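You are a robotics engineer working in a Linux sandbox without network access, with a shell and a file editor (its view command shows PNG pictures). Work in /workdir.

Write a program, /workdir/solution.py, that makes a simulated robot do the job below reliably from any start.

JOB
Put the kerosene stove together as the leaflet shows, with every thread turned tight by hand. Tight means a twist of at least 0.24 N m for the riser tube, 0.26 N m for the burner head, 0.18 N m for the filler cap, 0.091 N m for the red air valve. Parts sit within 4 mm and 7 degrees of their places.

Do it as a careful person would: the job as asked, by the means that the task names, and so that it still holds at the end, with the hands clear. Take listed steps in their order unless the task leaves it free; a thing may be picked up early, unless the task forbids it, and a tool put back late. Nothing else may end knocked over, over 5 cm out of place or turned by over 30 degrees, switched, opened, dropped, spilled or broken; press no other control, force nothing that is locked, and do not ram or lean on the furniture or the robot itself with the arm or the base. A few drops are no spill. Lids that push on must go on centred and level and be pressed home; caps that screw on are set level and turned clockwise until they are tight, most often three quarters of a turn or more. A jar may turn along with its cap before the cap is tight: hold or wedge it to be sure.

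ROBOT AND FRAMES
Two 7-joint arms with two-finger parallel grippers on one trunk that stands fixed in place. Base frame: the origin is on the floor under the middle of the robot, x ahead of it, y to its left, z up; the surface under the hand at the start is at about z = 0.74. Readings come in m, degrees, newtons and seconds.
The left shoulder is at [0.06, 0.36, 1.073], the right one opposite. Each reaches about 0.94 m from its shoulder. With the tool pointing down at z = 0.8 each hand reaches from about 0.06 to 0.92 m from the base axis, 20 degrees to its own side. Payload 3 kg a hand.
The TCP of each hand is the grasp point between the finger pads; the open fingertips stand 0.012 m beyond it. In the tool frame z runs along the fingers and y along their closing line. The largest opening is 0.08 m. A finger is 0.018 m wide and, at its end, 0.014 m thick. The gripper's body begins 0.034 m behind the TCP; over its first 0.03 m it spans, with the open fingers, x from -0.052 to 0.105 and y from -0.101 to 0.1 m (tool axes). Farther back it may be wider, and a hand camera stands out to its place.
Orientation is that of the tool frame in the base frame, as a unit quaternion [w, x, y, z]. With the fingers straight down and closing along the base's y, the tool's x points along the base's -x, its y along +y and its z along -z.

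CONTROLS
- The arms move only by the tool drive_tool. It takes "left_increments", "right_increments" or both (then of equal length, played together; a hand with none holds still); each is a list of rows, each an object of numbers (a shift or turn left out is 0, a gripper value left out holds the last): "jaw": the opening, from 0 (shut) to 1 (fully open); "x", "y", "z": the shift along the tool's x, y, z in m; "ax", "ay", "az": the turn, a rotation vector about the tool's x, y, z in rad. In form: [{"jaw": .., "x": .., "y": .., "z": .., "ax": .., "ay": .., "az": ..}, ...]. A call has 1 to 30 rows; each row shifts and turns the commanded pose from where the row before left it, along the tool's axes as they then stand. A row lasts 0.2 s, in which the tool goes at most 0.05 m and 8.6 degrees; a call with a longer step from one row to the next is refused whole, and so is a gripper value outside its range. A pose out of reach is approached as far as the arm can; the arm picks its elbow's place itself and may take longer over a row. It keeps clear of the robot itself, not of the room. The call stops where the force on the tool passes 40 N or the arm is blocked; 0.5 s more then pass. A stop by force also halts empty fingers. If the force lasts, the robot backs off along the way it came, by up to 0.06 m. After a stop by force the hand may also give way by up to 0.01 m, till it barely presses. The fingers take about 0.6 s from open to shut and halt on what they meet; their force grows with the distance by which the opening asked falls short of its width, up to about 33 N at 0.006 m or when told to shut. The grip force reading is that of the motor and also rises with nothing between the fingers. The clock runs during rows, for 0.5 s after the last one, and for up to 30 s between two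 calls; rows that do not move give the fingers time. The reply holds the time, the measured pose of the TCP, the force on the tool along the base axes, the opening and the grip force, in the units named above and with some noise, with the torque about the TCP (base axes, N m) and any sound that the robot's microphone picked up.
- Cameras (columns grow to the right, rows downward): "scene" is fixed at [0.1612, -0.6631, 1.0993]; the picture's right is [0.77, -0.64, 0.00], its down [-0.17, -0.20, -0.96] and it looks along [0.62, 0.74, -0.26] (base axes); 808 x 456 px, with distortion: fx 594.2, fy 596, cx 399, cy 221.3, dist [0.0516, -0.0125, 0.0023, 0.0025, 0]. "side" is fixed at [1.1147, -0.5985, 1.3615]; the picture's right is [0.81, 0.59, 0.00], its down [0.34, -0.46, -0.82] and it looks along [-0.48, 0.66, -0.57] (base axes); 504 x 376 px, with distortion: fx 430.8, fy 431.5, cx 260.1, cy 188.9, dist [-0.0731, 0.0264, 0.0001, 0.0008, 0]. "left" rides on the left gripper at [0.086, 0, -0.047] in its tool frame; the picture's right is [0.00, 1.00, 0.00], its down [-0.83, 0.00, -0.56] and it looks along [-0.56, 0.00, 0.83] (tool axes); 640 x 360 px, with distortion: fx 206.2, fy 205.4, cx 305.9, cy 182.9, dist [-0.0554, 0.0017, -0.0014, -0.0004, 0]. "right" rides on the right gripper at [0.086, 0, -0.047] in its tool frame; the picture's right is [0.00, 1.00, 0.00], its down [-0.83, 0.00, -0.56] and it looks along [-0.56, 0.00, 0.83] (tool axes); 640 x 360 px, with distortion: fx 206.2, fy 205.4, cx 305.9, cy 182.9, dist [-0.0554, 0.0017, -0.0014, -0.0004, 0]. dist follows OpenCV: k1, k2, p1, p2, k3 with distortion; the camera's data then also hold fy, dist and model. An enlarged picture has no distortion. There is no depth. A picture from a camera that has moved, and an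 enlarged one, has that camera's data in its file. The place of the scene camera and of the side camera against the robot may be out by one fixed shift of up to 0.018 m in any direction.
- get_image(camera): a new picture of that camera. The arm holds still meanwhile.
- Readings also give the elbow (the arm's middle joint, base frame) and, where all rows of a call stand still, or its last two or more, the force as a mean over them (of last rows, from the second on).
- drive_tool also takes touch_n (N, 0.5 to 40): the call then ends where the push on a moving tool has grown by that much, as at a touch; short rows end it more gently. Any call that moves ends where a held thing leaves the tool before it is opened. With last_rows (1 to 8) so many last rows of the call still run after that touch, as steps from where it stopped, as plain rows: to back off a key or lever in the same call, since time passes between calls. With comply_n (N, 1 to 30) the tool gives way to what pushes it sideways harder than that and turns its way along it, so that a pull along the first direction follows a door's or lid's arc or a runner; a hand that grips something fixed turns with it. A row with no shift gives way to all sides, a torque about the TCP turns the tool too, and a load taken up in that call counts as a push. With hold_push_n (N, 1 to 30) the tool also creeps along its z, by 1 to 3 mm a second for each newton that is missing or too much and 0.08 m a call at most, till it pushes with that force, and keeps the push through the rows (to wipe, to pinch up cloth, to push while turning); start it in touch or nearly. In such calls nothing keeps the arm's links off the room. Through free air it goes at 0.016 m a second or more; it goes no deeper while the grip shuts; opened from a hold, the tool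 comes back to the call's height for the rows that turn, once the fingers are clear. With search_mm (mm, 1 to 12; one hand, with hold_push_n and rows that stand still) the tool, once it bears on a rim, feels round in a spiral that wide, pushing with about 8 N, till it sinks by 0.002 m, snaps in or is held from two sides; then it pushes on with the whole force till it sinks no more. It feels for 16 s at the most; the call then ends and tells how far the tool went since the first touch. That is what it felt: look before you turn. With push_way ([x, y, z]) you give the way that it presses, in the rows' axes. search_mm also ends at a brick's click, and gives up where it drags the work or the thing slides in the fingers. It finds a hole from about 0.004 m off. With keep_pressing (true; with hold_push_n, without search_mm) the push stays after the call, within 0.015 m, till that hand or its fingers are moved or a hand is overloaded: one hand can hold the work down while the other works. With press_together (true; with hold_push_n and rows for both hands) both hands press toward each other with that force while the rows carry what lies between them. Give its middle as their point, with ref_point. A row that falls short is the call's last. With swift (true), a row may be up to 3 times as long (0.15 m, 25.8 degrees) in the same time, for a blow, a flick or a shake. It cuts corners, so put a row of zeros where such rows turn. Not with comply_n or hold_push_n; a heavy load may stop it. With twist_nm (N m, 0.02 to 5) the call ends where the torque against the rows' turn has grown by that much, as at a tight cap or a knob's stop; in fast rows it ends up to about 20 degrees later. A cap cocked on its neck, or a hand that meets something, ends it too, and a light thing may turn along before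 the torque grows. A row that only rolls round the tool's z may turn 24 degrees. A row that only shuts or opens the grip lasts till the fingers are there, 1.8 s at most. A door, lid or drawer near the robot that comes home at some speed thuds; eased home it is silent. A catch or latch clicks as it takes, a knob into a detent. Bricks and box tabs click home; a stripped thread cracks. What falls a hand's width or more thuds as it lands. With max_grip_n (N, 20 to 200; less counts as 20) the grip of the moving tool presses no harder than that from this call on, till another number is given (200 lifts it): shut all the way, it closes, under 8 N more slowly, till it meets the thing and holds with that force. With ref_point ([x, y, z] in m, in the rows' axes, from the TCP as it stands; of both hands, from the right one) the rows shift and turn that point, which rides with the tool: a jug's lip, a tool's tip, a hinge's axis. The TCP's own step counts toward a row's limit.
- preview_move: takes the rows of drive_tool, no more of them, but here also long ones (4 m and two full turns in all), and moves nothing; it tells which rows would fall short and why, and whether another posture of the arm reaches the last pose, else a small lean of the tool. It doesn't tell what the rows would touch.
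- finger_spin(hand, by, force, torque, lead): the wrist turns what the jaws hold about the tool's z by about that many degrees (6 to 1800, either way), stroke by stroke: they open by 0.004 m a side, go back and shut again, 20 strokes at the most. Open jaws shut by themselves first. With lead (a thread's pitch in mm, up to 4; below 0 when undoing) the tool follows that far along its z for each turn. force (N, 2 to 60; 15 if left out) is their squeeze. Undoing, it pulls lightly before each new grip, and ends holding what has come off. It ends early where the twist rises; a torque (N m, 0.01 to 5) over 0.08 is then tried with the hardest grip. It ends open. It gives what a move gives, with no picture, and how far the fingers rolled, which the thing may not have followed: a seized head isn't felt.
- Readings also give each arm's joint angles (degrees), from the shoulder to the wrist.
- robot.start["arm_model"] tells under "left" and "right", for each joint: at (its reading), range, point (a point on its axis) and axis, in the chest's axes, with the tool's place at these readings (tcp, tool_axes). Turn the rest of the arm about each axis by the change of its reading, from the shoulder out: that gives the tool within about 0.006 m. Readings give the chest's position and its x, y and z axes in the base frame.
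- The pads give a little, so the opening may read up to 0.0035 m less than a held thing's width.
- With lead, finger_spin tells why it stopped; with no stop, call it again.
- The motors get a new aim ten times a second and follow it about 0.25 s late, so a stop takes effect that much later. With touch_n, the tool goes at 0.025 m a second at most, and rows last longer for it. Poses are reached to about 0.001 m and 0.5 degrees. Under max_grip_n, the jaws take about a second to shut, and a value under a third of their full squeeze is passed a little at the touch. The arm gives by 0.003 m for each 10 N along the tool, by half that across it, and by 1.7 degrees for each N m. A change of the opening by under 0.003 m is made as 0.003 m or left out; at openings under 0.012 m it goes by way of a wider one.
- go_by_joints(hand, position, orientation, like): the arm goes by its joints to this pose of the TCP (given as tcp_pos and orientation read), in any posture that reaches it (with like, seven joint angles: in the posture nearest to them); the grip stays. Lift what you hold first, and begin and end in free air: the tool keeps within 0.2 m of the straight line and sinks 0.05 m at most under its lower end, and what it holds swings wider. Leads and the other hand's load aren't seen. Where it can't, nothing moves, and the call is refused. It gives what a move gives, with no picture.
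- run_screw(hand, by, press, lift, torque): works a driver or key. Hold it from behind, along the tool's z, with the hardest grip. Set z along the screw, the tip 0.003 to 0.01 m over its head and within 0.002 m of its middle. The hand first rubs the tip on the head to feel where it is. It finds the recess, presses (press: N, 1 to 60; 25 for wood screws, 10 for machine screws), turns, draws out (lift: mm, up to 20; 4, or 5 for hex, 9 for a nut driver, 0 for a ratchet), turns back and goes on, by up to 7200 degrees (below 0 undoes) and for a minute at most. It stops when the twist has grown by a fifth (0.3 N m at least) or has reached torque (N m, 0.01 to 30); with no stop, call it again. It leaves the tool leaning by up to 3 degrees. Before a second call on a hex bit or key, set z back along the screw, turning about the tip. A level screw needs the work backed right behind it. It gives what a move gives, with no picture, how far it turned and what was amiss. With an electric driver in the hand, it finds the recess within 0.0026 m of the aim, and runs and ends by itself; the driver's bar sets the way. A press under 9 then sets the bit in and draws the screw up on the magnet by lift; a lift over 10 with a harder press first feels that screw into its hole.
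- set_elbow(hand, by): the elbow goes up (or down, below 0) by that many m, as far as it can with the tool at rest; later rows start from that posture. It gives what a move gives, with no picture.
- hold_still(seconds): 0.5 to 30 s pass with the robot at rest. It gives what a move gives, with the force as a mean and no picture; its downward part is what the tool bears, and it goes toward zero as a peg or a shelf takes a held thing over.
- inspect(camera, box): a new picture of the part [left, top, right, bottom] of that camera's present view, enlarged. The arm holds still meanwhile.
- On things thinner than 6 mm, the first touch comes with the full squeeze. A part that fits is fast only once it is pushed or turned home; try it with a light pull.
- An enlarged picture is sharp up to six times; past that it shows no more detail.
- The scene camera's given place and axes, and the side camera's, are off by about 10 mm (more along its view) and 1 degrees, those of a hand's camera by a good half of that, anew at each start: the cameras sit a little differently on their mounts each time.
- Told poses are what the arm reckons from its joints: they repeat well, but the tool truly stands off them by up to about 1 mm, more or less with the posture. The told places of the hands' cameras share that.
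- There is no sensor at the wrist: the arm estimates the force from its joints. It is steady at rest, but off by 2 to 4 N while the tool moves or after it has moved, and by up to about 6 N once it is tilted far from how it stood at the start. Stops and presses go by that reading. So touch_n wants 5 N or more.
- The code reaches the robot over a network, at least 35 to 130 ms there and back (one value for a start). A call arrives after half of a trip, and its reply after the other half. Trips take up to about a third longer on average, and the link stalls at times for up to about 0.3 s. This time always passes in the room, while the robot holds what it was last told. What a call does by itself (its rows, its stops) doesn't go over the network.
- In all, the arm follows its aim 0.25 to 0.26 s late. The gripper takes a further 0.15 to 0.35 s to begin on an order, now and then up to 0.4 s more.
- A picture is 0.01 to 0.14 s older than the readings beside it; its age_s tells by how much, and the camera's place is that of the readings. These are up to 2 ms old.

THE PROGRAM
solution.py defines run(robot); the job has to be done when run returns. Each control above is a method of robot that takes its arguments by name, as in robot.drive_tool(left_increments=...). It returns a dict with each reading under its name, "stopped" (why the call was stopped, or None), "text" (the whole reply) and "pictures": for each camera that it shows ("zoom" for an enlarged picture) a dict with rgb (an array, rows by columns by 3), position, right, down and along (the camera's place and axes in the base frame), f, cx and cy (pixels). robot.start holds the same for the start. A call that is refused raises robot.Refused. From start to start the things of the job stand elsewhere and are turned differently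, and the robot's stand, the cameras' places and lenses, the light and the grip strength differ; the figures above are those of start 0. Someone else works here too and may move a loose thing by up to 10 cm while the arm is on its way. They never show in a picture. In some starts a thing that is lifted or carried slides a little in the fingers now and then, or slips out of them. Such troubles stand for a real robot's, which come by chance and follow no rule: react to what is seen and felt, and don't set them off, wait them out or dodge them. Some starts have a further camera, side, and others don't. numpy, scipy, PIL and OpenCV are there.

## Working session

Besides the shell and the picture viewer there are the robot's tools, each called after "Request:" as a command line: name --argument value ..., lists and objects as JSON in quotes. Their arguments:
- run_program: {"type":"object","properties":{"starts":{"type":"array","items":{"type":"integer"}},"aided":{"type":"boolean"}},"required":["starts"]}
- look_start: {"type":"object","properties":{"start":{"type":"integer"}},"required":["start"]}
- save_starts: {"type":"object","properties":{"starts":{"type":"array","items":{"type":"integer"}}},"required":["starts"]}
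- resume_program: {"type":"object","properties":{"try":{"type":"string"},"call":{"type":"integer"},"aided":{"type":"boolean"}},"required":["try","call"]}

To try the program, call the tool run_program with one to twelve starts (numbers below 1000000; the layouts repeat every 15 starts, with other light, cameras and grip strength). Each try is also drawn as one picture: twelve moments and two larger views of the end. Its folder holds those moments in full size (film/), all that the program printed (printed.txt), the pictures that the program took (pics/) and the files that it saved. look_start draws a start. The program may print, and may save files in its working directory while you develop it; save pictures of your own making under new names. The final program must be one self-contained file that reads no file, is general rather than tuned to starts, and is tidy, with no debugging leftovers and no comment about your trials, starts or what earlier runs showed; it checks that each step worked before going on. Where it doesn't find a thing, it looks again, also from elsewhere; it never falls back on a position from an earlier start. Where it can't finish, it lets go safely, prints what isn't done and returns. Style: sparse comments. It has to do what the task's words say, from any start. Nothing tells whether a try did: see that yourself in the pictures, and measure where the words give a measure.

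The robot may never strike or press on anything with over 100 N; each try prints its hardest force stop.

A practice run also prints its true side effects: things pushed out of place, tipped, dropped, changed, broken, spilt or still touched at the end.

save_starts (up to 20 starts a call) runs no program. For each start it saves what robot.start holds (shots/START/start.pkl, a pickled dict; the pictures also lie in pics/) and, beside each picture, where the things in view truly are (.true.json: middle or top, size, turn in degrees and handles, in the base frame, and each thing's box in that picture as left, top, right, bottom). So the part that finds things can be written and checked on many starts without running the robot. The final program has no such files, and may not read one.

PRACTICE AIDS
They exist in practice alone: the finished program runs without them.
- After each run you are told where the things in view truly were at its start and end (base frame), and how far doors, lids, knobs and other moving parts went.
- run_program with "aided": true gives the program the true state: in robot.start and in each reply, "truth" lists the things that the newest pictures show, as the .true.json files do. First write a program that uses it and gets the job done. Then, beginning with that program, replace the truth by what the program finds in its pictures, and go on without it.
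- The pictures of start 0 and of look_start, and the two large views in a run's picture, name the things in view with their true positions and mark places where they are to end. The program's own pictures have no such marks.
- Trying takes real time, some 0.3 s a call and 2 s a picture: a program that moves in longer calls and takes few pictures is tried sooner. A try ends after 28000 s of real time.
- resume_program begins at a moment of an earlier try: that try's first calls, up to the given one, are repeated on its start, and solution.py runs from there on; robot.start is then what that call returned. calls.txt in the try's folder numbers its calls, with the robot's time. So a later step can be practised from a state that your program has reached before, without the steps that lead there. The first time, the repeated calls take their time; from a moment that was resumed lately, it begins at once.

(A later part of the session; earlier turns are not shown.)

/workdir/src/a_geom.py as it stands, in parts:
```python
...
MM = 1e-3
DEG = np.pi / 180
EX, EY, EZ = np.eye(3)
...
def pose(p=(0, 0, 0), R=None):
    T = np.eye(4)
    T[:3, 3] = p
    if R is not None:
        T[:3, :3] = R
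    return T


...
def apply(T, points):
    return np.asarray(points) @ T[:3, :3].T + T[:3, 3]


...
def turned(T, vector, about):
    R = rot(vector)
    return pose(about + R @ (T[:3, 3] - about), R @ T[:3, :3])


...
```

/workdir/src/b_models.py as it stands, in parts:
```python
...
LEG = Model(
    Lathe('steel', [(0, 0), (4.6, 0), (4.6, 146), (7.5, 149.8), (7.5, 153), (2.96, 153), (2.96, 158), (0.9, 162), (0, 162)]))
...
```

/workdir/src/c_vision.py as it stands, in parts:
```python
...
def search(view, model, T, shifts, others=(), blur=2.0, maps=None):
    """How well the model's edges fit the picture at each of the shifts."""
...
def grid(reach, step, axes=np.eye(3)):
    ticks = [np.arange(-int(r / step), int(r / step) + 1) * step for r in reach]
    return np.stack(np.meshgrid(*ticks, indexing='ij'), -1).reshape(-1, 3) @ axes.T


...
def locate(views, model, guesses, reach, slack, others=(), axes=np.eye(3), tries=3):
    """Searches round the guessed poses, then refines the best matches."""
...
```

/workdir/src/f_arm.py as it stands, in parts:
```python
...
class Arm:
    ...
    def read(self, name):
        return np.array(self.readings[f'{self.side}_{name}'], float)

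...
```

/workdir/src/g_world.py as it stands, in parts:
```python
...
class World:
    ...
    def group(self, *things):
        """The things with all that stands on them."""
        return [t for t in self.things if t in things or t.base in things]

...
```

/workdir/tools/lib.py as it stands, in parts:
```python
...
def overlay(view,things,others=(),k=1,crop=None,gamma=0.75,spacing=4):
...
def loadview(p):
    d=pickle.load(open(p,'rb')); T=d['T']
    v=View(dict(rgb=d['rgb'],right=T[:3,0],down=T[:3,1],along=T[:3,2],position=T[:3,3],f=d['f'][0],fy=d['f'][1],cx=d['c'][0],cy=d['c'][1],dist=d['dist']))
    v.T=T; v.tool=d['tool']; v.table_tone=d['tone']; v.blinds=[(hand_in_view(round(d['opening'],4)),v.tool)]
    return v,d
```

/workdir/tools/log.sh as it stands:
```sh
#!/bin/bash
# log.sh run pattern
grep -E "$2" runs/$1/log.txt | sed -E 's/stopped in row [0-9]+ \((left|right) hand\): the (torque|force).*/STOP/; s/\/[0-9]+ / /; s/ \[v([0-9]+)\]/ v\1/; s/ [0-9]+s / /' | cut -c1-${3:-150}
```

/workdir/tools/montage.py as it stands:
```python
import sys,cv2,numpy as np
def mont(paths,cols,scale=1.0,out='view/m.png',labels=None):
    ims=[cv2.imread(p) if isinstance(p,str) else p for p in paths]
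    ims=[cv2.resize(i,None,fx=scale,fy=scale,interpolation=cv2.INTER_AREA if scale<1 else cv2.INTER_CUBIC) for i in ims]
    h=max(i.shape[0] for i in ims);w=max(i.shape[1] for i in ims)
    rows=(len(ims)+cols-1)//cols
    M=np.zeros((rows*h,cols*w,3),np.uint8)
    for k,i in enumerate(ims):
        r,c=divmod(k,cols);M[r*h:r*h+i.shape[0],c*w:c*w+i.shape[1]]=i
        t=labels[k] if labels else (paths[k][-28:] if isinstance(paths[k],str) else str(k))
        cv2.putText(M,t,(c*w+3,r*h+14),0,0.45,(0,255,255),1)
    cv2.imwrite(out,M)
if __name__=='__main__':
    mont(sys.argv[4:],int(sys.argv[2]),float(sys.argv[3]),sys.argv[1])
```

View /workdir/runs/028_start63/v/109.jpg

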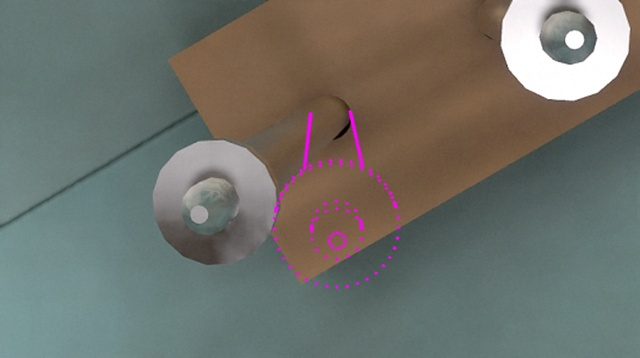

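```bash
cd /workdir && cat src/c_vision.py; grep -n "LEG\|SLOTS\|BLOCK\|RISER\|RING" src/b_models.py; cat tools/lib.py
```

```text
# ---------------------------------------------------------------- measuring in pictures

MOUNT = pose([0.086, 0, -0.047], np.array([EY, -unit([0.8275, 0, 0.5614]), unit([-0.5614, 0, 0.8275])]).T)
WAYS = 8

# hues as a line through (red, blue) tones, their spread, and the darkest and lightest tone; all relative to the table
PAINTS = {
    'table': ([(-0.05, 0), (0.06, 0)], 0.055, -1.1, 0.6),
    'black': ([(0.14, 0.02), (0.33, 0.05)], 0.08, -3, -0.3),
    'grey': ([(0.22, 0), (0.35, 0.03)], 0.07, -0.45, 2),
    'steel': ([(0, 0), (0.35, 0.03), (0.25, -0.05), (0.6, -0.4)], 0.07, -1.0, 2),
    'blue': ([(-0.33, 0.27), (-0.1, 0.15), (-0.15, 0.3), (0.12, 0.19)], 0.07, -2, 1),
    'brass': ([(0.12, -0.35), (0.17, -0.7), (0.4, -0.65), (0.35, -0.3), (0.55, -0.8), (0.8, -1.6)], 0.11, -2, 2),
    'brown': ([(0.42, -0.24), (0.6, -0.4), (0.8, -0.65)], 0.1, -2, 0.3),
    'wood': ([(0.48, -0.27), (0.55, -0.4)], 0.08, -1.3, 0.5),
    'copper': ([(0.35, -0.12), (0.8, -0.36), (1.3, -0.8)], 0.11, -2, 2),
    'red': ([(0.65, 0.03), (1.0, -0.02), (1.45, -0.1)], 0.13, -2, 1),
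    'paper': ([(0.25, 0.05), (0.35, -0.05), (0.45, -0.3)], 0.1, -0.5, 2),
}


class View:
    """A picture with its camera. `mount` is the true place of a hand camera on its tool."""

    def __init__(self, picture, mount=MOUNT):
        axes = Rotation.from_matrix(np.array([picture[k] for k in ('right', 'down', 'along')]).T).as_matrix()
        self.tool = pose(picture['position'], axes) @ inv(MOUNT)
        self.T = self.tool @ mount
        self.rgb = np.ascontiguousarray(picture['rgb'][..., :3])
        self.size = np.array(self.rgb.shape[1::-1])
        self.f = np.array([picture['f'], picture.get('fy', picture['f'])], float)
        self.c = np.array([picture['cx'], picture['cy']], float)
        self.dist = np.array(picture.get('dist', np.zeros(5)), float)
        self.slopes = self.maps = None
        self.blinds = []  # the hand itself
        self.table_tone = np.zeros(3)

    @property
    def eye(self):
        return self.T[:3, 3]

    def project(self, points):
        return lens_project(apply(inv(self.T), points), self.f, self.c, self.dist)

    def rays(self, pixels):
        K = np.array([[self.f[0], 0, self.c[0]], [0, self.f[1], self.c[1]], [0, 0, 1]])
        flat = cv2.undistortPoints(np.asarray(pixels, float).reshape(-1, 1, 2), K, self.dist)[:, 0]
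        return unit(np.c_[flat, np.ones(len(flat))]) @ self.T[:3, :3].T

    def on_level(self, pixels, z):
        rays = self.rays(pixels)
        return self.eye + rays * ((z - self.eye[2]) / np.minimum(rays[:, 2], -1e-3))[:, None]

    def inside(self, pixels, margin=3):
        return ((pixels > margin) & (pixels < self.size - 1 - margin)).all(-1)

    def pixel_size(self, point):
        return max(abs((point - self.eye) @ self.T[:3, 2]), 0.02) / self.f[0]

    def tones(self):
        """Logarithms of the brightness, of red over green and of blue over green."""
        r, g, b = cv2.split(np.log(cv2.GaussianBlur(self.rgb.astype(np.float32), (0, 0), 0.8) + 6))
        return cv2.merge([(r + g + b) / 3, r - g, b - g])

    def likeness(self, paint):
        """From 0 to 1: how much each pixel looks like the paint."""
        hues, spread, darkest, lightest = PAINTS[paint]
        light, u, v = np.moveaxis(self.tones - self.table_tone.astype(np.float32), -1, 0)
        chart = np.full((400, 400), 255, np.uint8)
        cv2.polylines(chart, [np.int32(np.array(hues) * 100 + 200)], False, 0)
        chart = np.exp(-0.5 * (cv2.distanceTransform(chart, cv2.DIST_L2, 5) / (100 * spread)) ** 2)
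        near = cv2.remap(chart, u * 100 + 200, v * 100 + 200, cv2.INTER_LINEAR, borderMode=cv2.BORDER_REPLICATE)
        return near * np.clip(1 + 4 * np.minimum(light - darkest, lightest - light), 0, 1)

    def gradients(self):
        if self.slopes is None:
            r, g, b = cv2.split((self.rgb.astype(np.float32) / 255) ** 0.75 * 255)
            planes = [cv2.GaussianBlur(p, (0, 0), s) for p, s in
                      (((r + g + b) / 3, 0.9), ((r - g) * 0.9, 1.3), ((r + g - 2 * b) * 0.4, 1.3))]
            self.slopes = [cv2.Sobel(cv2.merge(planes), cv2.CV_32F, dx, 1 - dx, scale=1 / 8) for dx in (1, 0)]
            self.grain = max(0.8, 2.2 * float(np.percentile(norm(self.slopes[0][::3, ::3]), 40)))
        return self.slopes

    def strength(self, ridge):
        ridge = np.maximum(ridge, 0)
        return ridge / (ridge + self.grain)

    def edge_maps(self, blur):
        """For each direction a map of how near a sharp edge across it is, less the clutter round about."""
        if self.maps is None:
            gx, gy = self.gradients()
            self.maps = []
            for k in range(WAYS):
                c, s = np.float32(np.cos(k * np.pi / WAYS)), np.float32(np.sin(k * np.pi / WAYS))
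                across, along = norm(gx * c + gy * s), norm(gy * c - gx * s)
                self.maps.append(self.strength(across - cv2.GaussianBlur(across, (0, 0), 3) - 0.7 * along - 0.2 * self.grain))
        near = [cv2.GaussianBlur(m, (0, 0), blur) for m in self.maps]
        return np.array([(m - 0.7 * cv2.GaussianBlur(m, (0, 0), 3 * blur + 2)) * blur for m in near])

    def crossings(self, pixels, normals, reach):
        """The three strongest edges along each normal: their offsets and strengths."""
        s = np.arange(-reach - 5, reach + 5.1, 0.5)
        tangents = normals[:, ::-1] * [1, -1]
        slopes = [0, 0]
        for aside in (-1.5, 0, 1.5):
            at = ((pixels + aside * tangents)[:, None] + s[:, None] * normals[:, None]).astype(np.float32)
            for k, g in enumerate(self.gradients()):
                slopes[k] = slopes[k] + cv2.remap(g, at, None, cv2.INTER_LINEAR, borderMode=cv2.BORDER_REPLICATE) / 3
        across, along = (norm(slopes[0] * v[:, :1, None] + slopes[1] * v[:, 1:, None]) for v in (normals, tangents))
        ridge = across - cv2.GaussianBlur(across, (31, 1), 6, sigmaY=0.01)
        left, mid, right = ridge[:, :-2], ridge[:, 1:-1], ridge[:, 2:]
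        peak = (mid > left) & (mid >= right) & (np.abs(s[1:-1]) <= reach)
        strength = peak * self.strength(mid - 0.5 * along[:, 1:-1] - 0.2 * self.grain)
        offset = s[1:-1] + 0.25 * (left - right) / np.minimum(left - 2 * mid + right, -1e-9) * peak
        best = np.argsort(-strength, 1)[:, :3]
        return np.take_along_axis(offset, best, 1), np.take_along_axis(strength, best, 1)


def lens_project(local, f, c, dist):
    depth = np.maximum(local[..., 2], 1e-3)
    x, y = local[..., 0] / depth, local[..., 1] / depth
    if dist.any():
        r2 = np.minimum(x * x + y * y, 5.0)
        g = 1 + dist[0] * r2 + dist[1] * r2 ** 2
        x, y = (x * g + 2 * dist[2] * x * y + dist[3] * (r2 + 2 * x * x),
                y * g + dist[2] * (r2 + 2 * y * y) + 2 * dist[3] * x * y)
    return np.stack([x, y], -1) * f + c


def hidden(points, eye, things):
    rays = unit(eye - points)
    out = np.zeros(len(points), bool)
    for model, T in things:
        out |= model.hit(apply(inv(T), points), rays @ T[:3, :3])[0] < norm(eye - points)
    return out


def outline(view, model, T, others=(), spacing=5):
    """The model's visible edge points, with their pixels and their normals in the picture."""
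    step = spacing * view.pixel_size(apply(T, model.centre))
    points, tangents, outward, keep = model.edges(apply(inv(T), view.eye), step)
    points, tangents, outward = apply(T, points[keep]), tangents[keep] @ T[:3, :3].T, outward[keep] @ T[:3, :3].T
    pixels = view.project(points)
    keep = view.inside(pixels)
    keep[keep] = ~hidden(points[keep] + 0.15 * MM * outward[keep], view.eye, [(model, T), *others, *view.blinds])
    points, pixels = points[keep], pixels[keep]
    along = unit(view.project(points + 0.1 * MM * tangents[keep]) - pixels)
    return points, pixels, along[:, ::-1] * [1, -1]


def search(view, model, T, shifts, others=(), blur=2.0, maps=None):
    """How well the model's edges fit the picture at each of the shifts."""
    points, _, normals = outline(view, model, T, others)
    if len(points) < 10:
        return np.zeros(len(shifts))
    some = slice(None, None, len(points) // 250 + 1)
    way = np.round(np.arctan2(normals[some, 1], normals[some, 0]) * WAYS / np.pi).astype(int) % WAYS
    maps = view.edge_maps(blur) if maps is None else maps
    scores = []
    for part in np.array_split(shifts, len(shifts) // 2000 + 1):
        pixels = view.project(points[some] + part[:, None])
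        u, v = np.moveaxis(np.clip(np.round(pixels), 0, view.size - 1).astype(int), -1, 0)
        scores.append((maps[way, v, u] * view.inside(pixels, 0)).mean(1))
    return np.concatenate(scores)


def grid(reach, step, axes=np.eye(3)):
    ticks = [np.arange(-int(r / step), int(r / step) + 1) * step for r in reach]
    return np.stack(np.meshgrid(*ticks, indexing='ij'), -1).reshape(-1, 3) @ axes.T


def refine(views, model, T, slack, others=(), axes=np.eye(3), prior=None, widths=(3, 2, 1.3, 1)):
    """Fits the pose to the edges. `slack`: how far it may shift along and turn about the axes, from the prior."""
    prior = T if prior is None else prior
    about = apply(prior, model.centre)
    stiffness = np.diag(1 / np.asarray(slack, float) ** 2)
    quality = 0.0
    for width in widths:
        rows, centre = [], apply(T, model.centre)
        for view in views:
            points, pixels, normals = outline(view, model, T, others)
            if len(points) >= 10:
                grad = np.stack([((view.project(points + 1e-5 * a) - pixels) * normals).sum(1) / 1e-5 for a in np.eye(3)], 1)
                rows.append((np.c_[grad @ axes, np.cross(points - centre, grad) @ axes],
                             *view.crossings(pixels, normals, 3 * width + 1)))
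        if not rows:
            return T, 0.0
        J, offsets, strengths = map(np.concatenate, zip(*rows))
        drift = np.r_[(centre - about) @ axes, rotvec(T[:3, :3] @ prior[:3, :3].T) @ axes]
        x = np.zeros(6)
        for _ in range(5):
            like = strengths * np.exp(-0.5 * ((offsets - (J @ x)[:, None]) / width) ** 2)
            like /= like.sum(1, keepdims=True) + 0.25
            weight = min(1.0, 120 * len(rows) / len(J)) / width ** 2
            x = np.linalg.solve(weight * (J.T * like.sum(1)) @ J + stiffness,
                                weight * J.T @ (like * offsets).sum(1) - stiffness @ drift)
        quality = (strengths * np.exp(-0.5 * ((offsets - (J @ x)[:, None]) / 1.2) ** 2)).max(1).mean()
        T = shifted(turned(T, axes @ x[3:], centre), axes @ x[:3])
    return T, float(quality)


def locate(views, model, guesses, reach, slack, others=(), axes=np.eye(3), tries=3):
    """Searches round the guessed poses, then refines the best matches."""
    size = min(v.pixel_size(apply(guesses[0], model.centre)) for v in views)
    cells = np.prod([2 * r / size for r in reach if r > 0]) ** (1 / np.count_nonzero(reach))
    blur = float(np.clip(cells / (70 if np.count_nonzero(reach) < 3 else 22), 1.5, 6))
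    shifts = grid(reach, blur * size, axes)
    maps = [v.edge_maps(blur) for v in views]
    found = []
    for guess in guesses:
        scores = sum(search(v, model, guess, shifts, others, maps=m) for v, m in zip(views, maps))
        for _ in range(tries):
            k = scores.argmax()
            found.append((scores[k], shifted(guess, shifts[k])))
            scores[norm(shifts - shifts[k]) < 3.5 * blur * size] = -1
    found.sort(key=lambda f: -f[0])
    widths = (max(2.5, 1.3 * blur), 2, 1.3, 1)
    return max((refine(views, model, T, slack, others, axes, widths=widths) for _, T in found[:tries]), key=lambda f: f[1])


def best_third(view, model, T, slack, others):
    """Fits a thing that looks much the same after a third of a turn."""
    return max((refine([view], model, T @ spin(a * DEG), slack, others) for a in (0, 120, 240)), key=lambda f: f[1])


def sample(view, model, T, count=250):
    """Evenly spread points of the model as the camera sees it, their paints and the pixels that each stands for."""
    corners = view.project(apply(T, list(itertools.product(*zip(model.low, model.high)))))
    low, high = np.clip([corners.min(0), corners.max(0)], -view.size, 2 * view.size)
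    step = max(np.sqrt(np.prod(high - low) / (3 * count)), 0.5)
    pixels = np.mgrid[low[0]:high[0] + step:step, low[1]:high[1] + step:step].reshape(2, -1).T
    rays = view.rays(pixels)
    distance, which = model.hit(apply(inv(T), view.eye), rays @ T[:3, :3])
    on = which >= 0
    return view.eye + rays[on] * distance[on, None], np.array([s.paint for s in model.solids])[which[on]], step ** 2


def lookup(view, image, points, outside=0.0):
    pixels = view.project(points)
    u, v = np.moveaxis(np.clip(np.round(pixels), 0, view.size - 1).astype(int), -1, 0)
    return np.where(view.inside(pixels, 0), image[v, u], outside)


def covered(view, things, step=3):
    """Mask of the pixels in which one of the things is."""
    pixels = np.mgrid[step // 2:view.size[1]:step, step // 2:view.size[0]:step][::-1].transpose(1, 2, 0)
    rays = view.rays(pixels)
    mask = np.zeros(len(rays), np.uint8)
    for model, T in things:
        mask[np.isfinite(model.hit(apply(inv(T), view.eye), rays @ T[:3, :3])[0])] = 1
    return cv2.resize(mask.reshape(pixels.shape[:2]), tuple(view.size), interpolation=cv2.INTER_NEAREST)


def disc(radius):
    return cv2.getStructuringElement(cv2.MORPH_ELLIPSE, (2 * int(radius) + 1,) * 2)


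def grown(mask, pixels):
    return cv2.dilate(np.uint8(mask), disc(pixels)) > 0


def colour_fit(view, model, T, others=()):
    """The share of the model that is in view, and how well the colours there agree with it."""
    points, paints, _ = sample(view, model, T)
    seen = view.inside(view.project(points)) & ~hidden(points, view.eye, [*others, *view.blinds])
    if seen.sum() < 5:
        return 0.0, 0.0
    agree = sum(lookup(view, view.likeness(p), points[seen & (paints == p)]).sum() for p in set(paints[seen]))
    return seen.mean(), agree / seen.sum()
42:RISER = Model(
53:LEG = Model(
55:PAN_RING = Model(
60:SLOTS = [pose([x * MM, 0, 7 * MM]) for x in (-100, -55, -10)]
61:BLOCK = Model(
import pickle,sys,os,glob,json
sys.path.insert(0,'/workdir/tools')
from montage import mont
def load_src(g,upto='z'):
    for f in sorted(glob.glob('/workdir/src/*.py')):
        if os.path.basename(f)[0]<=upto: exec(compile(open(f).read(),f,'exec'),g)
load_src(globals(),os.environ.get('UPTO','y'))
np.set_printoptions(precision=2,suppress=True,linewidth=170)
def shots(run):
    S=pickle.load(open(f'{run}/shots.pkl','rb'))
    for s in S:
        if s['rgb'].ndim<3: s['rgb']=cv2.imdecode(s['rgb'],1)
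    return S
def overlay(view,things,others=(),k=1,crop=None,gamma=0.75,spacing=4):
    im=(255*(view.rgb[:,:,::-1]/255.)**gamma).astype('uint8')
    im=cv2.resize(im,None,fx=k,fy=k,interpolation=cv2.INTER_CUBIC); allp=[]
    for i,(m,T) in enumerate(things):
        _,px,_=outline(view,m,T,[t for j,t in enumerate(things) if j!=i]+list(others),spacing); allp.append(px)
        for u,v in (px+0.5)*k-0.5: cv2.circle(im,(int(round(u*4)),int(round(v*4))),4,[(255,0,255),(0,255,0),(0,255,255)][i%3],-1,cv2.LINE_AA,2)
    if crop:
        px=allp[0]
        if len(px)==0: return cv2.resize(im,(crop,crop))
        c=((px.min(0)+px.max(0))/2+0.5)*k; w=int(np.ptp(px,axis=0).max()*k*1.15)+8
        im=cv2.resize(cv2.getRectSubPix(im,(w,w),(float(c[0]),float(c[1]))),(crop,crop),interpolation=cv2.INTER_AREA)
    return im
def cropped(view,things,size=380,others=(),gamma=0.75):
    _,px,_=outline(view,*things[0])
    k=1 if len(px)==0 else float(np.clip(size/(np.ptp(px,axis=0).max()*1.15+4),0.5,6))
    return overlay(view,things,others,k,size,gamma,spacing=max(1.5,9/k))
def param_fit(items,p,sig,widths=(4,3,2,1.3,1,1),say=True):
    """items(p) -> list of (view, camT, model, T, others); p dict of params; sig dict of prior sigmas"""
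    keys=list(sig); p0=dict(p); p=dict(p)
    def geom(p,fix=None):
        out=[]
        for n,(view,camT,model,T,others) in enumerate(items(p)):
            view.T=camT
            step=fix[n][0] if fix else 4*view.pixel_size(apply(T,model.solids[0].centre))
            P,tg,ow,keep=model.edges(apply(inv(T),view.eye),step)
            P=apply(T,P); px=view.project(P)
            if fix:
                out.append(px[fix[n][1]] if len(px)==len(fix[n][1]) else None); continue
            keep=keep&view.inside(px)
            keep[keep]=~hidden(P[keep]+0.15e-3*ow[keep]@T[:3,:3].T,view.eye,[(model,T),*others])
            al=unit(view.project(P[keep]+1e-4*tg[keep]@T[:3,:3].T)-px[keep])
            out.append((step,keep,px[keep],al[:,::-1]*[1,-1],view))
        return out
    for w in widths:
        G=geom(p); cr=[g[4].crossings(g[2],g[3],3*w+1) if len(g[2]) else (np.zeros((0,3)),)*2 for g in G]
        off=np.concatenate([c[0] for c in cr]); st=np.concatenate([c[1] for c in cr]); J=[]
        for k in keys:
            e=sig[k]*1e-4; q=dict(p); q[k]+=e
            J.append(np.concatenate([((a-g[2])*g[3]).sum(1)/e if a is not None else np.zeros(len(g[2])) for a,g in zip(geom(q,G),G)]))
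        J=np.array(J).T; K=np.diag([1/sig[k]**2 for k in keys]); dr=np.array([p[k]-p0[k] for k in keys]); x=np.zeros(len(keys))
        for _ in range(6):
            L=st*np.exp(-.5*((off-(J@x)[:,None])/w)**2); L/=L.sum(1,keepdims=True)+.25
            H=.3/w**2*(J.T*L.sum(1))@J+K; x=np.linalg.solve(H,.3/w**2*J.T@(L*off).sum(1)-K@dr)
        for k,d in zip(keys,x): p[k]+=d
    sd=np.sqrt(np.diag(np.linalg.inv(H)))
    qs=[(c[1]*np.exp(-.5*(c[0]/1.2)**2)).max(1).mean() if len(c[0]) else 0 for c in cr]
    if say: print(', '.join(f'{k}={p[k]:.2f}'+(f'({s:.1f})' if s>0.15 else '') for k,s in zip(keys,sd))); print('q',np.array(qs))
    geom(p)
    return p
def shots2(run):
    run=run if '/' in str(run) else glob.glob(f'/workdir/runs/{int(run):03d}_*')[0]
    S=[]
    with open(f'{run}/shots.pk','rb') as f:
        while True:
            try: S.append(pickle.load(f))
            except EOFError: break
    for s in S: s['rgb']=cv2.imdecode(s['rgb'],1)
    return S
dbg=lambda *a,**k: print(*a)
def loadview(p):
    d=pickle.load(open(p,'rb')); T=d['T']
    v=View(dict(rgb=d['rgb'],right=T[:3,0],down=T[:3,1],along=T[:3,2],position=T[:3,3],f=d['f'][0],fy=d['f'][1],cx=d['c'][0],cy=d['c'][1],dist=d['dist']))
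    v.T=T; v.tool=d['tool']; v.table_tone=d['tone']; v.blinds=[(hand_in_view(round(d['opening'],4)),v.tool)]
    return v,d
```

```bash
cd /workdir && cat src/b_models.py | sed -n 36,97p; grep -h "measure leg" runs/02[58]_start*/log.txt | cut -c1-110 | awk '$6<0.45'
```

```text
             spin(a)) for a in (0, np.pi)),
    folds=2)
PLUNGER = Model(
    Lathe('brown', [(0, 0), (5.3, 0), (6.85, 1.5), (6.85, 32), (0, 32)]),
    Lathe('brass', [(0, 32), (12, 32), (12, 40.1), (2.45, 40.1), (2.45, 50), (0, 50)]),
    Lathe('black', [(0, 50), (6.5, 50), (9.45, 52.2), (9.45, 61.8), (7, 65.1), (0, 65.1)]))
RISER = Model(
    Lathe('brass', [(5.1, 0), (12.2, 0), (12.9, 0.7), (12.9, 14.4), (12.3, 14.8), (12.9, 15.2), (12.9, 26.2), (3.9, 26.2),
                    *capped(3.9, 41.2, 1), (0, 41.2), (0, 14), (5.1, 14)]))
SPIRIT_CUP = Model(Lathe('copper', [(4.6, 0), (25.1, 0), (25.1, 12), (22.5, 12), (22.5, 2.9), (4.6, 2.9)]))
BURNER = Model(
    Lathe('brown', [(4.5, 0), (9.3, 0), (9.3, 30), (29.1, 30), (29.1, 33), (23.55, 33), *capped(23.55, 44, 1.5), (15.5, 44),
                    *capped(15.5, 50, 1.5), (0, 50), (0, 14), (4.5, 14)]),
    Lathe('brass', [(0, 50), (6.1, 50), *capped(6.1, 60, 1.2), (0, 60)]))
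INNER_CAP = Model(Lathe('steel', [(6.8, 0), (10.5, 0), *capped(10.5, 15.1, 1.5), (0, 15.1), (0, 12), (6.8, 12)]))
OUTER_CAP = Model(Lathe('black', [(16.3, 0), (19.7, 0), *capped(19.7, 27, 1.55), (0, 27), (0, 24), (16.3, 24)]))
WIND_GUARD = Model(Lathe('blue', [(25.2, 0), (28.7, 0), *capped(28.7, 33.9, 0.6), (25.2, 33.9)]))
LEG = Model(
    Lathe('steel', [(0, 0), (4.6, 0), (4.6, 146), (7.5, 149.8), (7.5, 153), (2.96, 153), (2.96, 158), (0.9, 162), (0, 162)]))
PAN_RING = Model(
    Lathe('black', [(60.1, 0), (78.1, 0), (78.1, 9.6), (60.1, 9.6)]),
    *(Lathe('black', [(4.3, 0), (12.9, 0), (12.9, 9.5), (4.3, 9.5)], pose(T[:3, 3] * [1, 1, 0])) for T in SOCKETS),
    *(block('black', (36.5, 76), (-2.9, 2.9), (2.3, 14.6), spin(a * DEG)) for a in (90, 210, 330)),
    folds=3)
SLOTS = [pose([x * MM, 0, 7 * MM]) for x in (-100, -55, -10)]
BLOCK = Model(
    block('wood', (-125, 125), (-30, 30), (0, 26.5)),
    *(Lathe('black', [(0, 26.4), (r, 26.4), (r, 26.6), (0, 26.6)], pose(EX * x * MM)) for x, r in ((35, 7.5), (92, 10.3))),
    folds=1)
LEAFLET = Model(
    Convex('paper', [(x, y, z) for y in (-210, 210) for x, z in ((0, 1.5), (2, 0), (191, 265), (193, 263.5))]),
    Convex('paper', [(x, y, z) for y in (-145, 145) for x, z in ((8, 0), (185, 0), (185, 2), (8, 2))]),
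    folds=1)


def fingers(opening):
    """Both fingers in the tool's frame."""
    sections = ([(8.76, -6.57, 0, 9.41), (8.76, 8.42, 0, 9.41), (7.63, 9.55, 0, 9.41)],
                [(8.79, -6.57, 9.41, 14.44), (8.79, 8.42, 9.41, 14.18), (7.66, 9.55, 9.41, 14.18)],
                [(8.87, -6.57, 7.71, 15.4), (10.69, -27, 19.48, 27.21)])
    return Model(*(Convex('black', [(s * x, y, z) for x, z, *ys in section for y in ys for s in (-1, 1)],
                          pose([0.92 * MM, 0, 0.2 * MM]) @ spin(a) @ pose(EY * opening / 2))
                   for section in sections for a in (0, np.pi)), folds=1)


# boxes round the hand, as x, y and z spans in the tool's frame
PALM = [((-23, 23), (-102, 102), (-60, -34)), ((-32, 32), (-104, 104), (-122, -60)), ((-53, -30), (-22, 22), (-83, -46))]
CAMERA_AND_WRIST = [((72, 107), (-14, 14), (-84, -48)), ((20, 80), (-7, 7), (-104, -64)),
                    ((-27, 27), (-98, 98), (-158, -114)), ((-42, 42), (-42, 42), (-290, -114))]


def hand_boxes(opening):
    half = opening / 2 / MM
    finger = [((-9, 9), (half, half + 15), (-6, 12.5)), ((-10, 10), (half + 6, half + 21), (-17, -6)),
              ((-11, 11), (half + 12, half + 28), (-34, -17))]
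    return np.array([*finger, *((x, (-y[1], -y[0]), z) for x, y, z in finger), *PALM, *CAMERA_AND_WRIST]) * MM


@functools.lru_cache(8)
def hand_in_view(opening):
    """What of the hand hides things from its own camera."""
    return Model(*fingers(opening).solids, *(block('grey', *b) for b in [*hand_boxes(opening)[[2, 5]] / MM, PALM[0]]))
#1204 1889s/3510 measure leg 3 0.44 0.88 [0.16 0.4 -0.19] [833.71 -198.49 747.8 ] [v154]
#1314 2077s/3646 measure leg 1 0.14 0.8 [-3.45 -4.62 -0.04] [663.71 -154.87 747.31] [v171]
#1377 2157s/3713 measure leg 1 0.17 0.83 [-3.31 -3.22 -0.09] [663.57 -151.64 747.43] [v172]
#1232 1918s/3863 measure leg 3 0.27 0.87 [-2.27 6.54 0.15] [791.03 -172.37 747.86] [v175]
#879 1362s/2095 measure leg 1 0.09 0.88 [0.84 -0.22 -0.04] [823.27 -94.05 747.48] [v106]
#977 1492s/2210 measure leg 1 0.09 0.88 [-1.9 0.04 0.18] [822.28 -93.6 745.25] [v107]
#1073 1617s/2324 measure leg 1 0.09 0.87 [1.63 -1.72 -0.12] [825.5 -94.8 744.93] [v108]
#1171 1742s/2449 measure leg 1 0.12 0.88 [-2.12 -0.2 0.24] [820.61 -92.35 745.41] [v109]
#1062 1591s/2370 measure leg 3 0.43 0.87 [-2.04 0.34 -0.12] [822.87 -89.46 742.85] [v126]
```

```bash
cd /workdir && cat > dev/t_leg.py <<'E'
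exec(open('/workdir/tools/lib.py').read())
import re,time
items=[]
for f in sorted(glob.glob('/workdir/runs/02[58]_start*/log.txt')):
    for l in open(f):
        m=re.search(r'measure (leg \d) ([\d.]+) .*\[v(\d+)\]',l)
        if m: items.append((os.path.dirname(f),m.group(1),float(m.group(2)),m.group(3)))
ims=[]
for d,name,e0,k in items:
    if e0>0.5 and int(k)%3: continue
    v,D=loadview(f'{d}/v/{k}.pkl'); T0=D['things'][0]; others=[(globals()[n],T) for n,T in D['others'] if n]
    P=pose([*T0[:2,3],0.747]); t=time.time()
    guesses=[turned(P,w,P[:3,3]) for w in grid([6*DEG,6*DEG,0],1.99*DEG)]
    T,e=locate([v],LEG,guesses,[4*MM,4*MM,0],[4*MM,4*MM,1*MM,0.03,0.03,0.1],others)
    print(d[-11:],name,k,e0,round(e,2),'tilt',round(np.arccos(T[2,2])/DEG,1),T[:3,3]/MM,'top moved',(apply(T,EZ*.14)-apply(T0,EZ*.14))/MM,round(time.time()-t,1))
    if e0<0.45: ims.append(overlay(v,[(LEG,T)],others))
for i,im in enumerate(ims): cv2.imwrite(f'/tmp/leg{i}.png',im)
E
python3 dev/t_leg.py && python3 tools/montage.py view/leg.png 3 0.6 /tmp/leg?.png
```

```text
025_start49 leg 2 150 0.53 0.53 tilt 0.3 [ 864.05 -166.42  747.24] top moved [ 0.24  0.24 -0.22] 0.3
025_start49 leg 3 154 0.44 0.44 tilt 0.3 [ 833.67 -198.37  747.42] top moved [ 0.06 -0.23 -0.38] 0.4
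025_start53 leg 1 171 0.14 0.47 tilt 3.7 [ 664.23 -148.17  747.24] top moved [-3.73  5.13 -0.28] 0.5
025_start53 leg 1 172 0.17 0.43 tilt 3.5 [ 664.14 -147.44  747.39] top moved [-2.96  5.54 -0.19] 0.4
025_start53 leg 1 173 0.46 0.45 tilt 3.5 [ 663.56 -146.53  747.24] top moved [-0.08  0.16  0.32] 0.5
025_start54 leg 2 159 0.6 0.6 tilt 0.3 [770.63 -37.85 747.52] top moved [ 0.14 -0.35 -0.37] 0.4
025_start58 leg 1 167 0.48 0.49 tilt 3.2 [817.81 -94.76 747.6 ] top moved [ 0.01 -0.01 -0.17] 0.7
025_start58 leg 2 171 0.49 0.5 tilt 1.1 [ 803.49 -132.72  747.81] top moved [ 0.04 -0.14 -0.22] 0.5
025_start58 leg 3 175 0.27 0.49 tilt 3.2 [ 791.99 -177.84  747.4 ] top moved [-0.58  3.33 -0.67] 0.4
028_start51 leg 3 114 0.59 0.58 tilt 1.1 [ 824.13 -157.15  747.41] top moved [-0.11  0.24  0.36] 0.4
028_start55 leg 1 112 0.5 0.5 tilt 0.5 [823.45 -96.13 747.53] top moved [ 0.36 -0.35 -0.33] 0.3
028_start55 leg 3 120 0.76 0.77 tilt 0.1 [ 824.89 -188.54  746.63] top moved [ 0.   -0.01 -0.1 ] 0.8
028_start63 leg 1 106 0.09 0.57 tilt 5.6 [819.79 -94.23 746.93] top moved [ 4.94 11.01 -1.21] 0.8
028_start63 leg 1 107 0.09 0.59 tilt 5.5 [819.66 -93.79 747.05] top moved [9.34 8.46 1.17] 0.8
028_start63 leg 1 108 0.09 0.38 tilt 4.3 [823.14 -92.37 746.54] top moved [ 6.3  10.53  1.25] 0.8
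028_start63 leg 1 109 0.12 0.57 tilt 5.6 [819.68 -93.81 746.83] top moved [ 8.98 10.    0.76] 0.8
028_start64 leg 2 132 0.62 0.62 tilt 0.1 [ 835.01 -147.84  746.71] top moved [-0.02  0.01  0.19] 0.9
028_start67 leg 3 126 0.43 0.46 tilt 6.1 [831.49 -95.21 744.48] top moved [ 0.29 -0.21  0.96] 0.4
028_start68 leg 1 114 0.57 0.57 tilt 0.4 [ 724.39 -137.02  747.65] top moved [ 0.16 -0.19 -0.39] 0.5
028_start68 leg 3 122 0.48 0.48 tilt 1.2 [ 713.69 -224.17  747.64] top moved [ 0.1  -0.2  -0.43] 0.4
```

```bash
cd /workdir && python3 - <<'E'
import re,glob
for f in sorted(glob.glob('runs/02[58]_start*/log.txt')):
    out=[]
    for l in open(f):
        m=re.search(r'in hand (.*?) ([\d.]+) ([\d.]+) \[(.*?)\] \[(.*?)\]',l)
        if m:
            t=[float(x) for x in m.group(4).split()]; r=[float(x) for x in m.group(5).split()]
            if max(map(abs,t))>2 or max(abs(r[0]),abs(r[1]))>3: out.append(f"{m.group(1)[:8]} t{[round(x) for x in t]} r{[round(x) for x in r]}".replace(', ',','))
        m=re.search(r'\d slipped (.*)',l)
        if m: out.append('SLIP '+m.group(1))
    print(f[5:16],'; '.join(out))
E
tools/log.sh 028_start64 "MISHAP|STOP |take |shift|make way" 170 | head -40
```

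```text
025_start49 SLIP riser tube 0.0 ; SLIP riser tube 0.0 ; leg 3 t[3,0,-1] r[0,1,0]; SLIP pan ring 0.0 ; pan ring t[-1,0,2] r[-2,-3,0]
025_start51 
025_start53 strainer t[-2,0,2] r[0,4,0]; leg 1 t[-8,0,-2] r[0,-4,0]
025_start54 riser tu t[0,0,1] r[0,3,0]; leg 1 t[-3,-1,-2] r[0,-2,0]
025_start55 air valv t[3,0,-2] r[0,2,0]
025_start56 leg 1 t[-2,0,-1] r[0,-1,0]; leg 2 t[-3,0,-2] r[0,-2,0]; leg 3 t[-3,0,-2] r[0,-2,0]
025_start57 
025_start58 riser tu t[1,0,0] r[0,3,0]; wind gua t[2,0,-6] r[0,0,0]; leg 2 t[-4,0,-1] r[0,-1,0]; leg 3 t[-6,0,-2] r[0,-4,0]
028_start51 leg 2 t[-4,-1,-2] r[0,-2,0]; leg 3 t[-4,0,-2] r[0,-1,0]; SLIP pan ring 0.0 ; SLIP pan ring 0.0 
028_start55 leg 2 t[-2,0,-2] r[0,-1,0]
028_start57 leg 2 t[-2,-1,-1] r[0,-1,0]; leg 2 t[-3,0,-2] r[0,-2,0]; leg 3 t[-3,-1,-2] r[0,-1,0]; leg 3 t[-3,0,-2] r[0,-3,0]
028_start61 SLIP riser tube 0.0 ; SLIP riser tube 0.0 ; SLIP riser tube 0.0 ; SLIP riser tube 0.0 
028_start63 
028_start64 leg 3 t[-1,0,-3] r[0,-1,0]
028_start67 leg 2 t[-3,0,-2] r[0,-2,0]; leg 3 t[-5,0,0] r[0,-2,0]
028_start68 leg 2 t[0,0,-2] r[0,0,0]; leg 3 t[-2,0,-2] r[0,-1,0]
#60 make way air valve ['tank'] 
#60 shift tank [670.97 103.72] [670.97 58.72] 0 [] 
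#60 take tank left 0.71 pitch 0 [0. 0. 94.] lean 0 0 goal [670.97 58.72 740. ] 0 
#86 take air valve left 3.75 pitch -90 [0. 10.2 13.5] lean 0 0 goal [742.15 285. 745.78] 90 
#114 make way burner head ['tank'] 
#114 shift tank [671.19 58.82] [701.19 208.82] -15 ['air valve'] 
#114 take air valve left 3.73 pitch -90 [0. 10.2 13.5] lean 1 0 goal [780. 352.85 745.78] 90 
#144 take tank left 0.71 pitch 0 [0. 0. 94.] lean 0 0 goal [701.19 208.82 740. ] 0 
#165 MISHAP there is no place to put the burner head 
#172 make way burner head ['tank'] 
#172 shift tank [701.64 207.42] [701.64 222.42] 0 [] 
#172 take tank left 0.71 pitch 0 [0. 0. 94.] lean 0 0 goal [701.64 222.42 740. ] 0 
#191 take burner head left 3.95 pitch -50 [2.45 0. 49.56] lean 50 50 goal [645. 15. 740.] 0 
#199 STOP drive_tool stopped in row 3 (left hand): the arm was blocked; the commanded pose is now the measured one 
#199 MISHAP the arm was stopped: stopped in row 3 (left hand): the arm was blocked; the commanded pose is now the measured one 
#207 take burner head left 2.89 pitch 40 [-2.06 0. 49.95] lean 40 40 goal [705. 0. 740.] 0 
#234 take outer flame cap left 1.73 pitch 0 [0. 0. 32.1] lean 0 0 goal [705. 510. 740.] 0 
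#263 take strainer left 0.57 pitch 0 [0. 0. 23.7] lean 0 0 goal [686.51 273.69 826.45] 0 
#293 take filler cap left 0.69 pitch -10 [0.56 0. 17.15] lean 10 10 goal [686.94 273.97 834.35] 0 
#430 take air valve left 4.93 pitch -110 [0. 11.61 12.41] lean 19 20 goal [750. 592.85 745.78] 90 
#459 take air valve left 1.84 pitch -90 [0. 10.2 13.5] lean 1 90 goal [685.96 273.18 856.23] 0 
#607 take plunger right 0.86 pitch -20 [1.09 0. 62.31] lean 20 21 goal [657.65 176.78 826.61] 40 
#647 take riser tube right 3.65 pitch -60 [7.77 0. 20.8 ] lean 30 50 goal [689.07 -258.46 742.11] 10 
#672 take riser tube right 0.78 pitch -20 [1.09 0. 20.71] lean 20 20 goal [700.17 218.13 833.08] 0 
#796 take spirit cup right 2.02 pitch -30 [-1.4 0. 21.27] lean 30 30 goal [701.14 222.41 855.35] 0 
#831 take burner head left 0.57 pitch 0 [0. 0. 46.2] lean 0 0 goal [700.73 219.43 859.86] 0 
#952 take inner flame cap left 0.59 pitch 0 [0. 0. 15.8] lean 0 0 goal [701.54 222.36 908.28] 0 
#983 take outer flame cap left 0.29 pitch 0 [0. 0. 20.1] lean 0 0 goal [701.67 222.84 901.74] 0 
#1014 take wind guard left 0.31 pitch 0 [0. 0. 28.] lean 0 0 goal [701.47 222.62 890.71] 0 
#1047 take leg 1 right 0.61 pitch 10 [-0.56 0. 140.65] lean 10 10 goal [726.78 138.32 787.13] 0 
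#1087 take leg 2 left 2.89 pitch -50 [11.05 0. 141.06] lean 51 50 goal [761.28 283.7 785.87] 0 
#1130 take leg 3 right 0.46 pitch -10 [0.56 0. 140.65] lean 10 10 goal [616.34 244.64 787.49] 1 
#1169 take pan ring left 0.82 pitch 0 [69.1 -0. 14.8] lean 0 0 goal [701.57 220.1 940.39] 0 
```

```bash
cd /workdir && sed -n '/^#165 /,/^#234 /p' runs/028_start64/log.txt | cut -c1-190; ls runs/028_start64 runs/028_start64/ck | head -70; sed -n 190,202p runs/028_start64/calls.txt
```

```text
#165 276s/387 measure tank 0.67 0.92 [0.58 -1.35 -0.5 ] [701.71 207.92 739.51] [v11]
#165 276s/410 MISHAP there is no place to put the burner head 
#171 303s/427 measure tank 0.67 0.93 [0.04 -0.32 0.21] [701.63 207.43 739.71] [v12]
#172 303s/428 study 0.67 0 [701.64 207.42 739.72] 0.0 
#172 303s/432 make way burner head ['tank'] 
#172 303s/433 shift tank [701.64 207.42] [701.64 222.42] 0 [] 
#172 303s/433 take tank left 0.71 pitch 0 [0. 0. 94.] lean 0 0 goal [701.64 222.42 740. ] 0 
#178 316s/443 measure tank 0.67 0.93 [0.11 0.41 -0.24] [701.9 208.08 739.5 ] [v13]
#180 320s/445 at grasp [0.21 -0.08 0.22] [-0.2 0.2 0.9] 
#181 321s/447 gripped 27.7 28.0 40.2 [-0.1 0.2 0.9] 
#184 325s/452 lifted 0.9176756149938958 -0.11767561499387291 [0.9 2.1 -15.9] 
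#185 327s/454 dragged [1.12 -0.08 8.4 ] [-0.2 1.1 -16.1] 
#191 335s/462 measure tank 0.66 0.91 [0.4 -0.03 -0.55] [702.22 222.1 739.46] [v14]
#191 335s/465 take burner head left 3.95 pitch -50 [2.45 0. 49.56] lean 50 50 goal [645. 15. 740.] 0 
#198 346s/474 measure burner head 0.82 0.96 [-2.63 0.1 0.65] [883.21 4.64 740.01] [v15]
#199 348s/476 STOP drive_tool stopped in row 3 (left hand): the arm was blocked; the commanded pose is now the measured one 
#199 348s/476 MISHAP the arm was stopped: stopped in row 3 (left hand): the arm was blocked; the commanded pose is now the measured one 
#206 358s/483 measure tank 0.67 0.93 [-0.13 -0.14 0.2 ] [701.97 221.77 739.65] [v16]
#207 358s/485 study 0.67 0 [701.93 221.81 739.7 ] 0.1 
#207 358s/492 take burner head left 2.89 pitch 40 [-2.06 0. 49.95] lean 40 40 goal [705. 0. 740.] 0 
#213 371s/501 measure burner head 0.63 0.74 [-0.13 -0.26 0.02] [883.13 4.35 740.03] [v17]
#215 375s/504 at grasp [-0.88 -0. 0.02] [-0.5 -0.8 0.8] 
#220 382s/508 gripped 46.0 47.1 39.6 [-1.6 -0.1 1. ] 
#227 391s/522 in hand burner head 0.49 0.49 [-0.02 -0.06 -0.73] [-0.06 -0. 0.05] [v18]
#229 395s/526 set down 0.2 [1.4 2.7 2.2] 
#234 400s/531 measure burner head 0.62 0.75 [-0.11 0.28 -0.15] [705.45 -0.11 739.85] [v19]
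runs/028_start64:
calls.txt
ck
film
film.png
log.txt
pics
printed.txt
solution.py
v

runs/028_start64/ck:
0.pkl
1014.pkl
1047.pkl
1087.pkl
1130.pkl
1169.pkl
1204.pkl
14.pkl
263.pkl
293.pkl
322.pkl
430.pkl
493.pkl
53.pkl
607.pkl
647.pkl
7.pkl
704.pkl
796.pkl
831.pkl
866.pkl
952.pkl
983.pkl
190 335.0 s drive_tool
191 335.1 s inspect
192 340.9 s go_by_joints
193 342.6 s go_by_joints
194 343.7 s go_by_joints
195 345.0 s drive_tool
196 346.3 s drive_tool
197 346.4 s get_image
198 346.6 s inspect
199 348.0 s drive_tool
200 349.3 s go_by_joints
201 351.8 s go_by_joints
202 354.2 s go_by_joints
```

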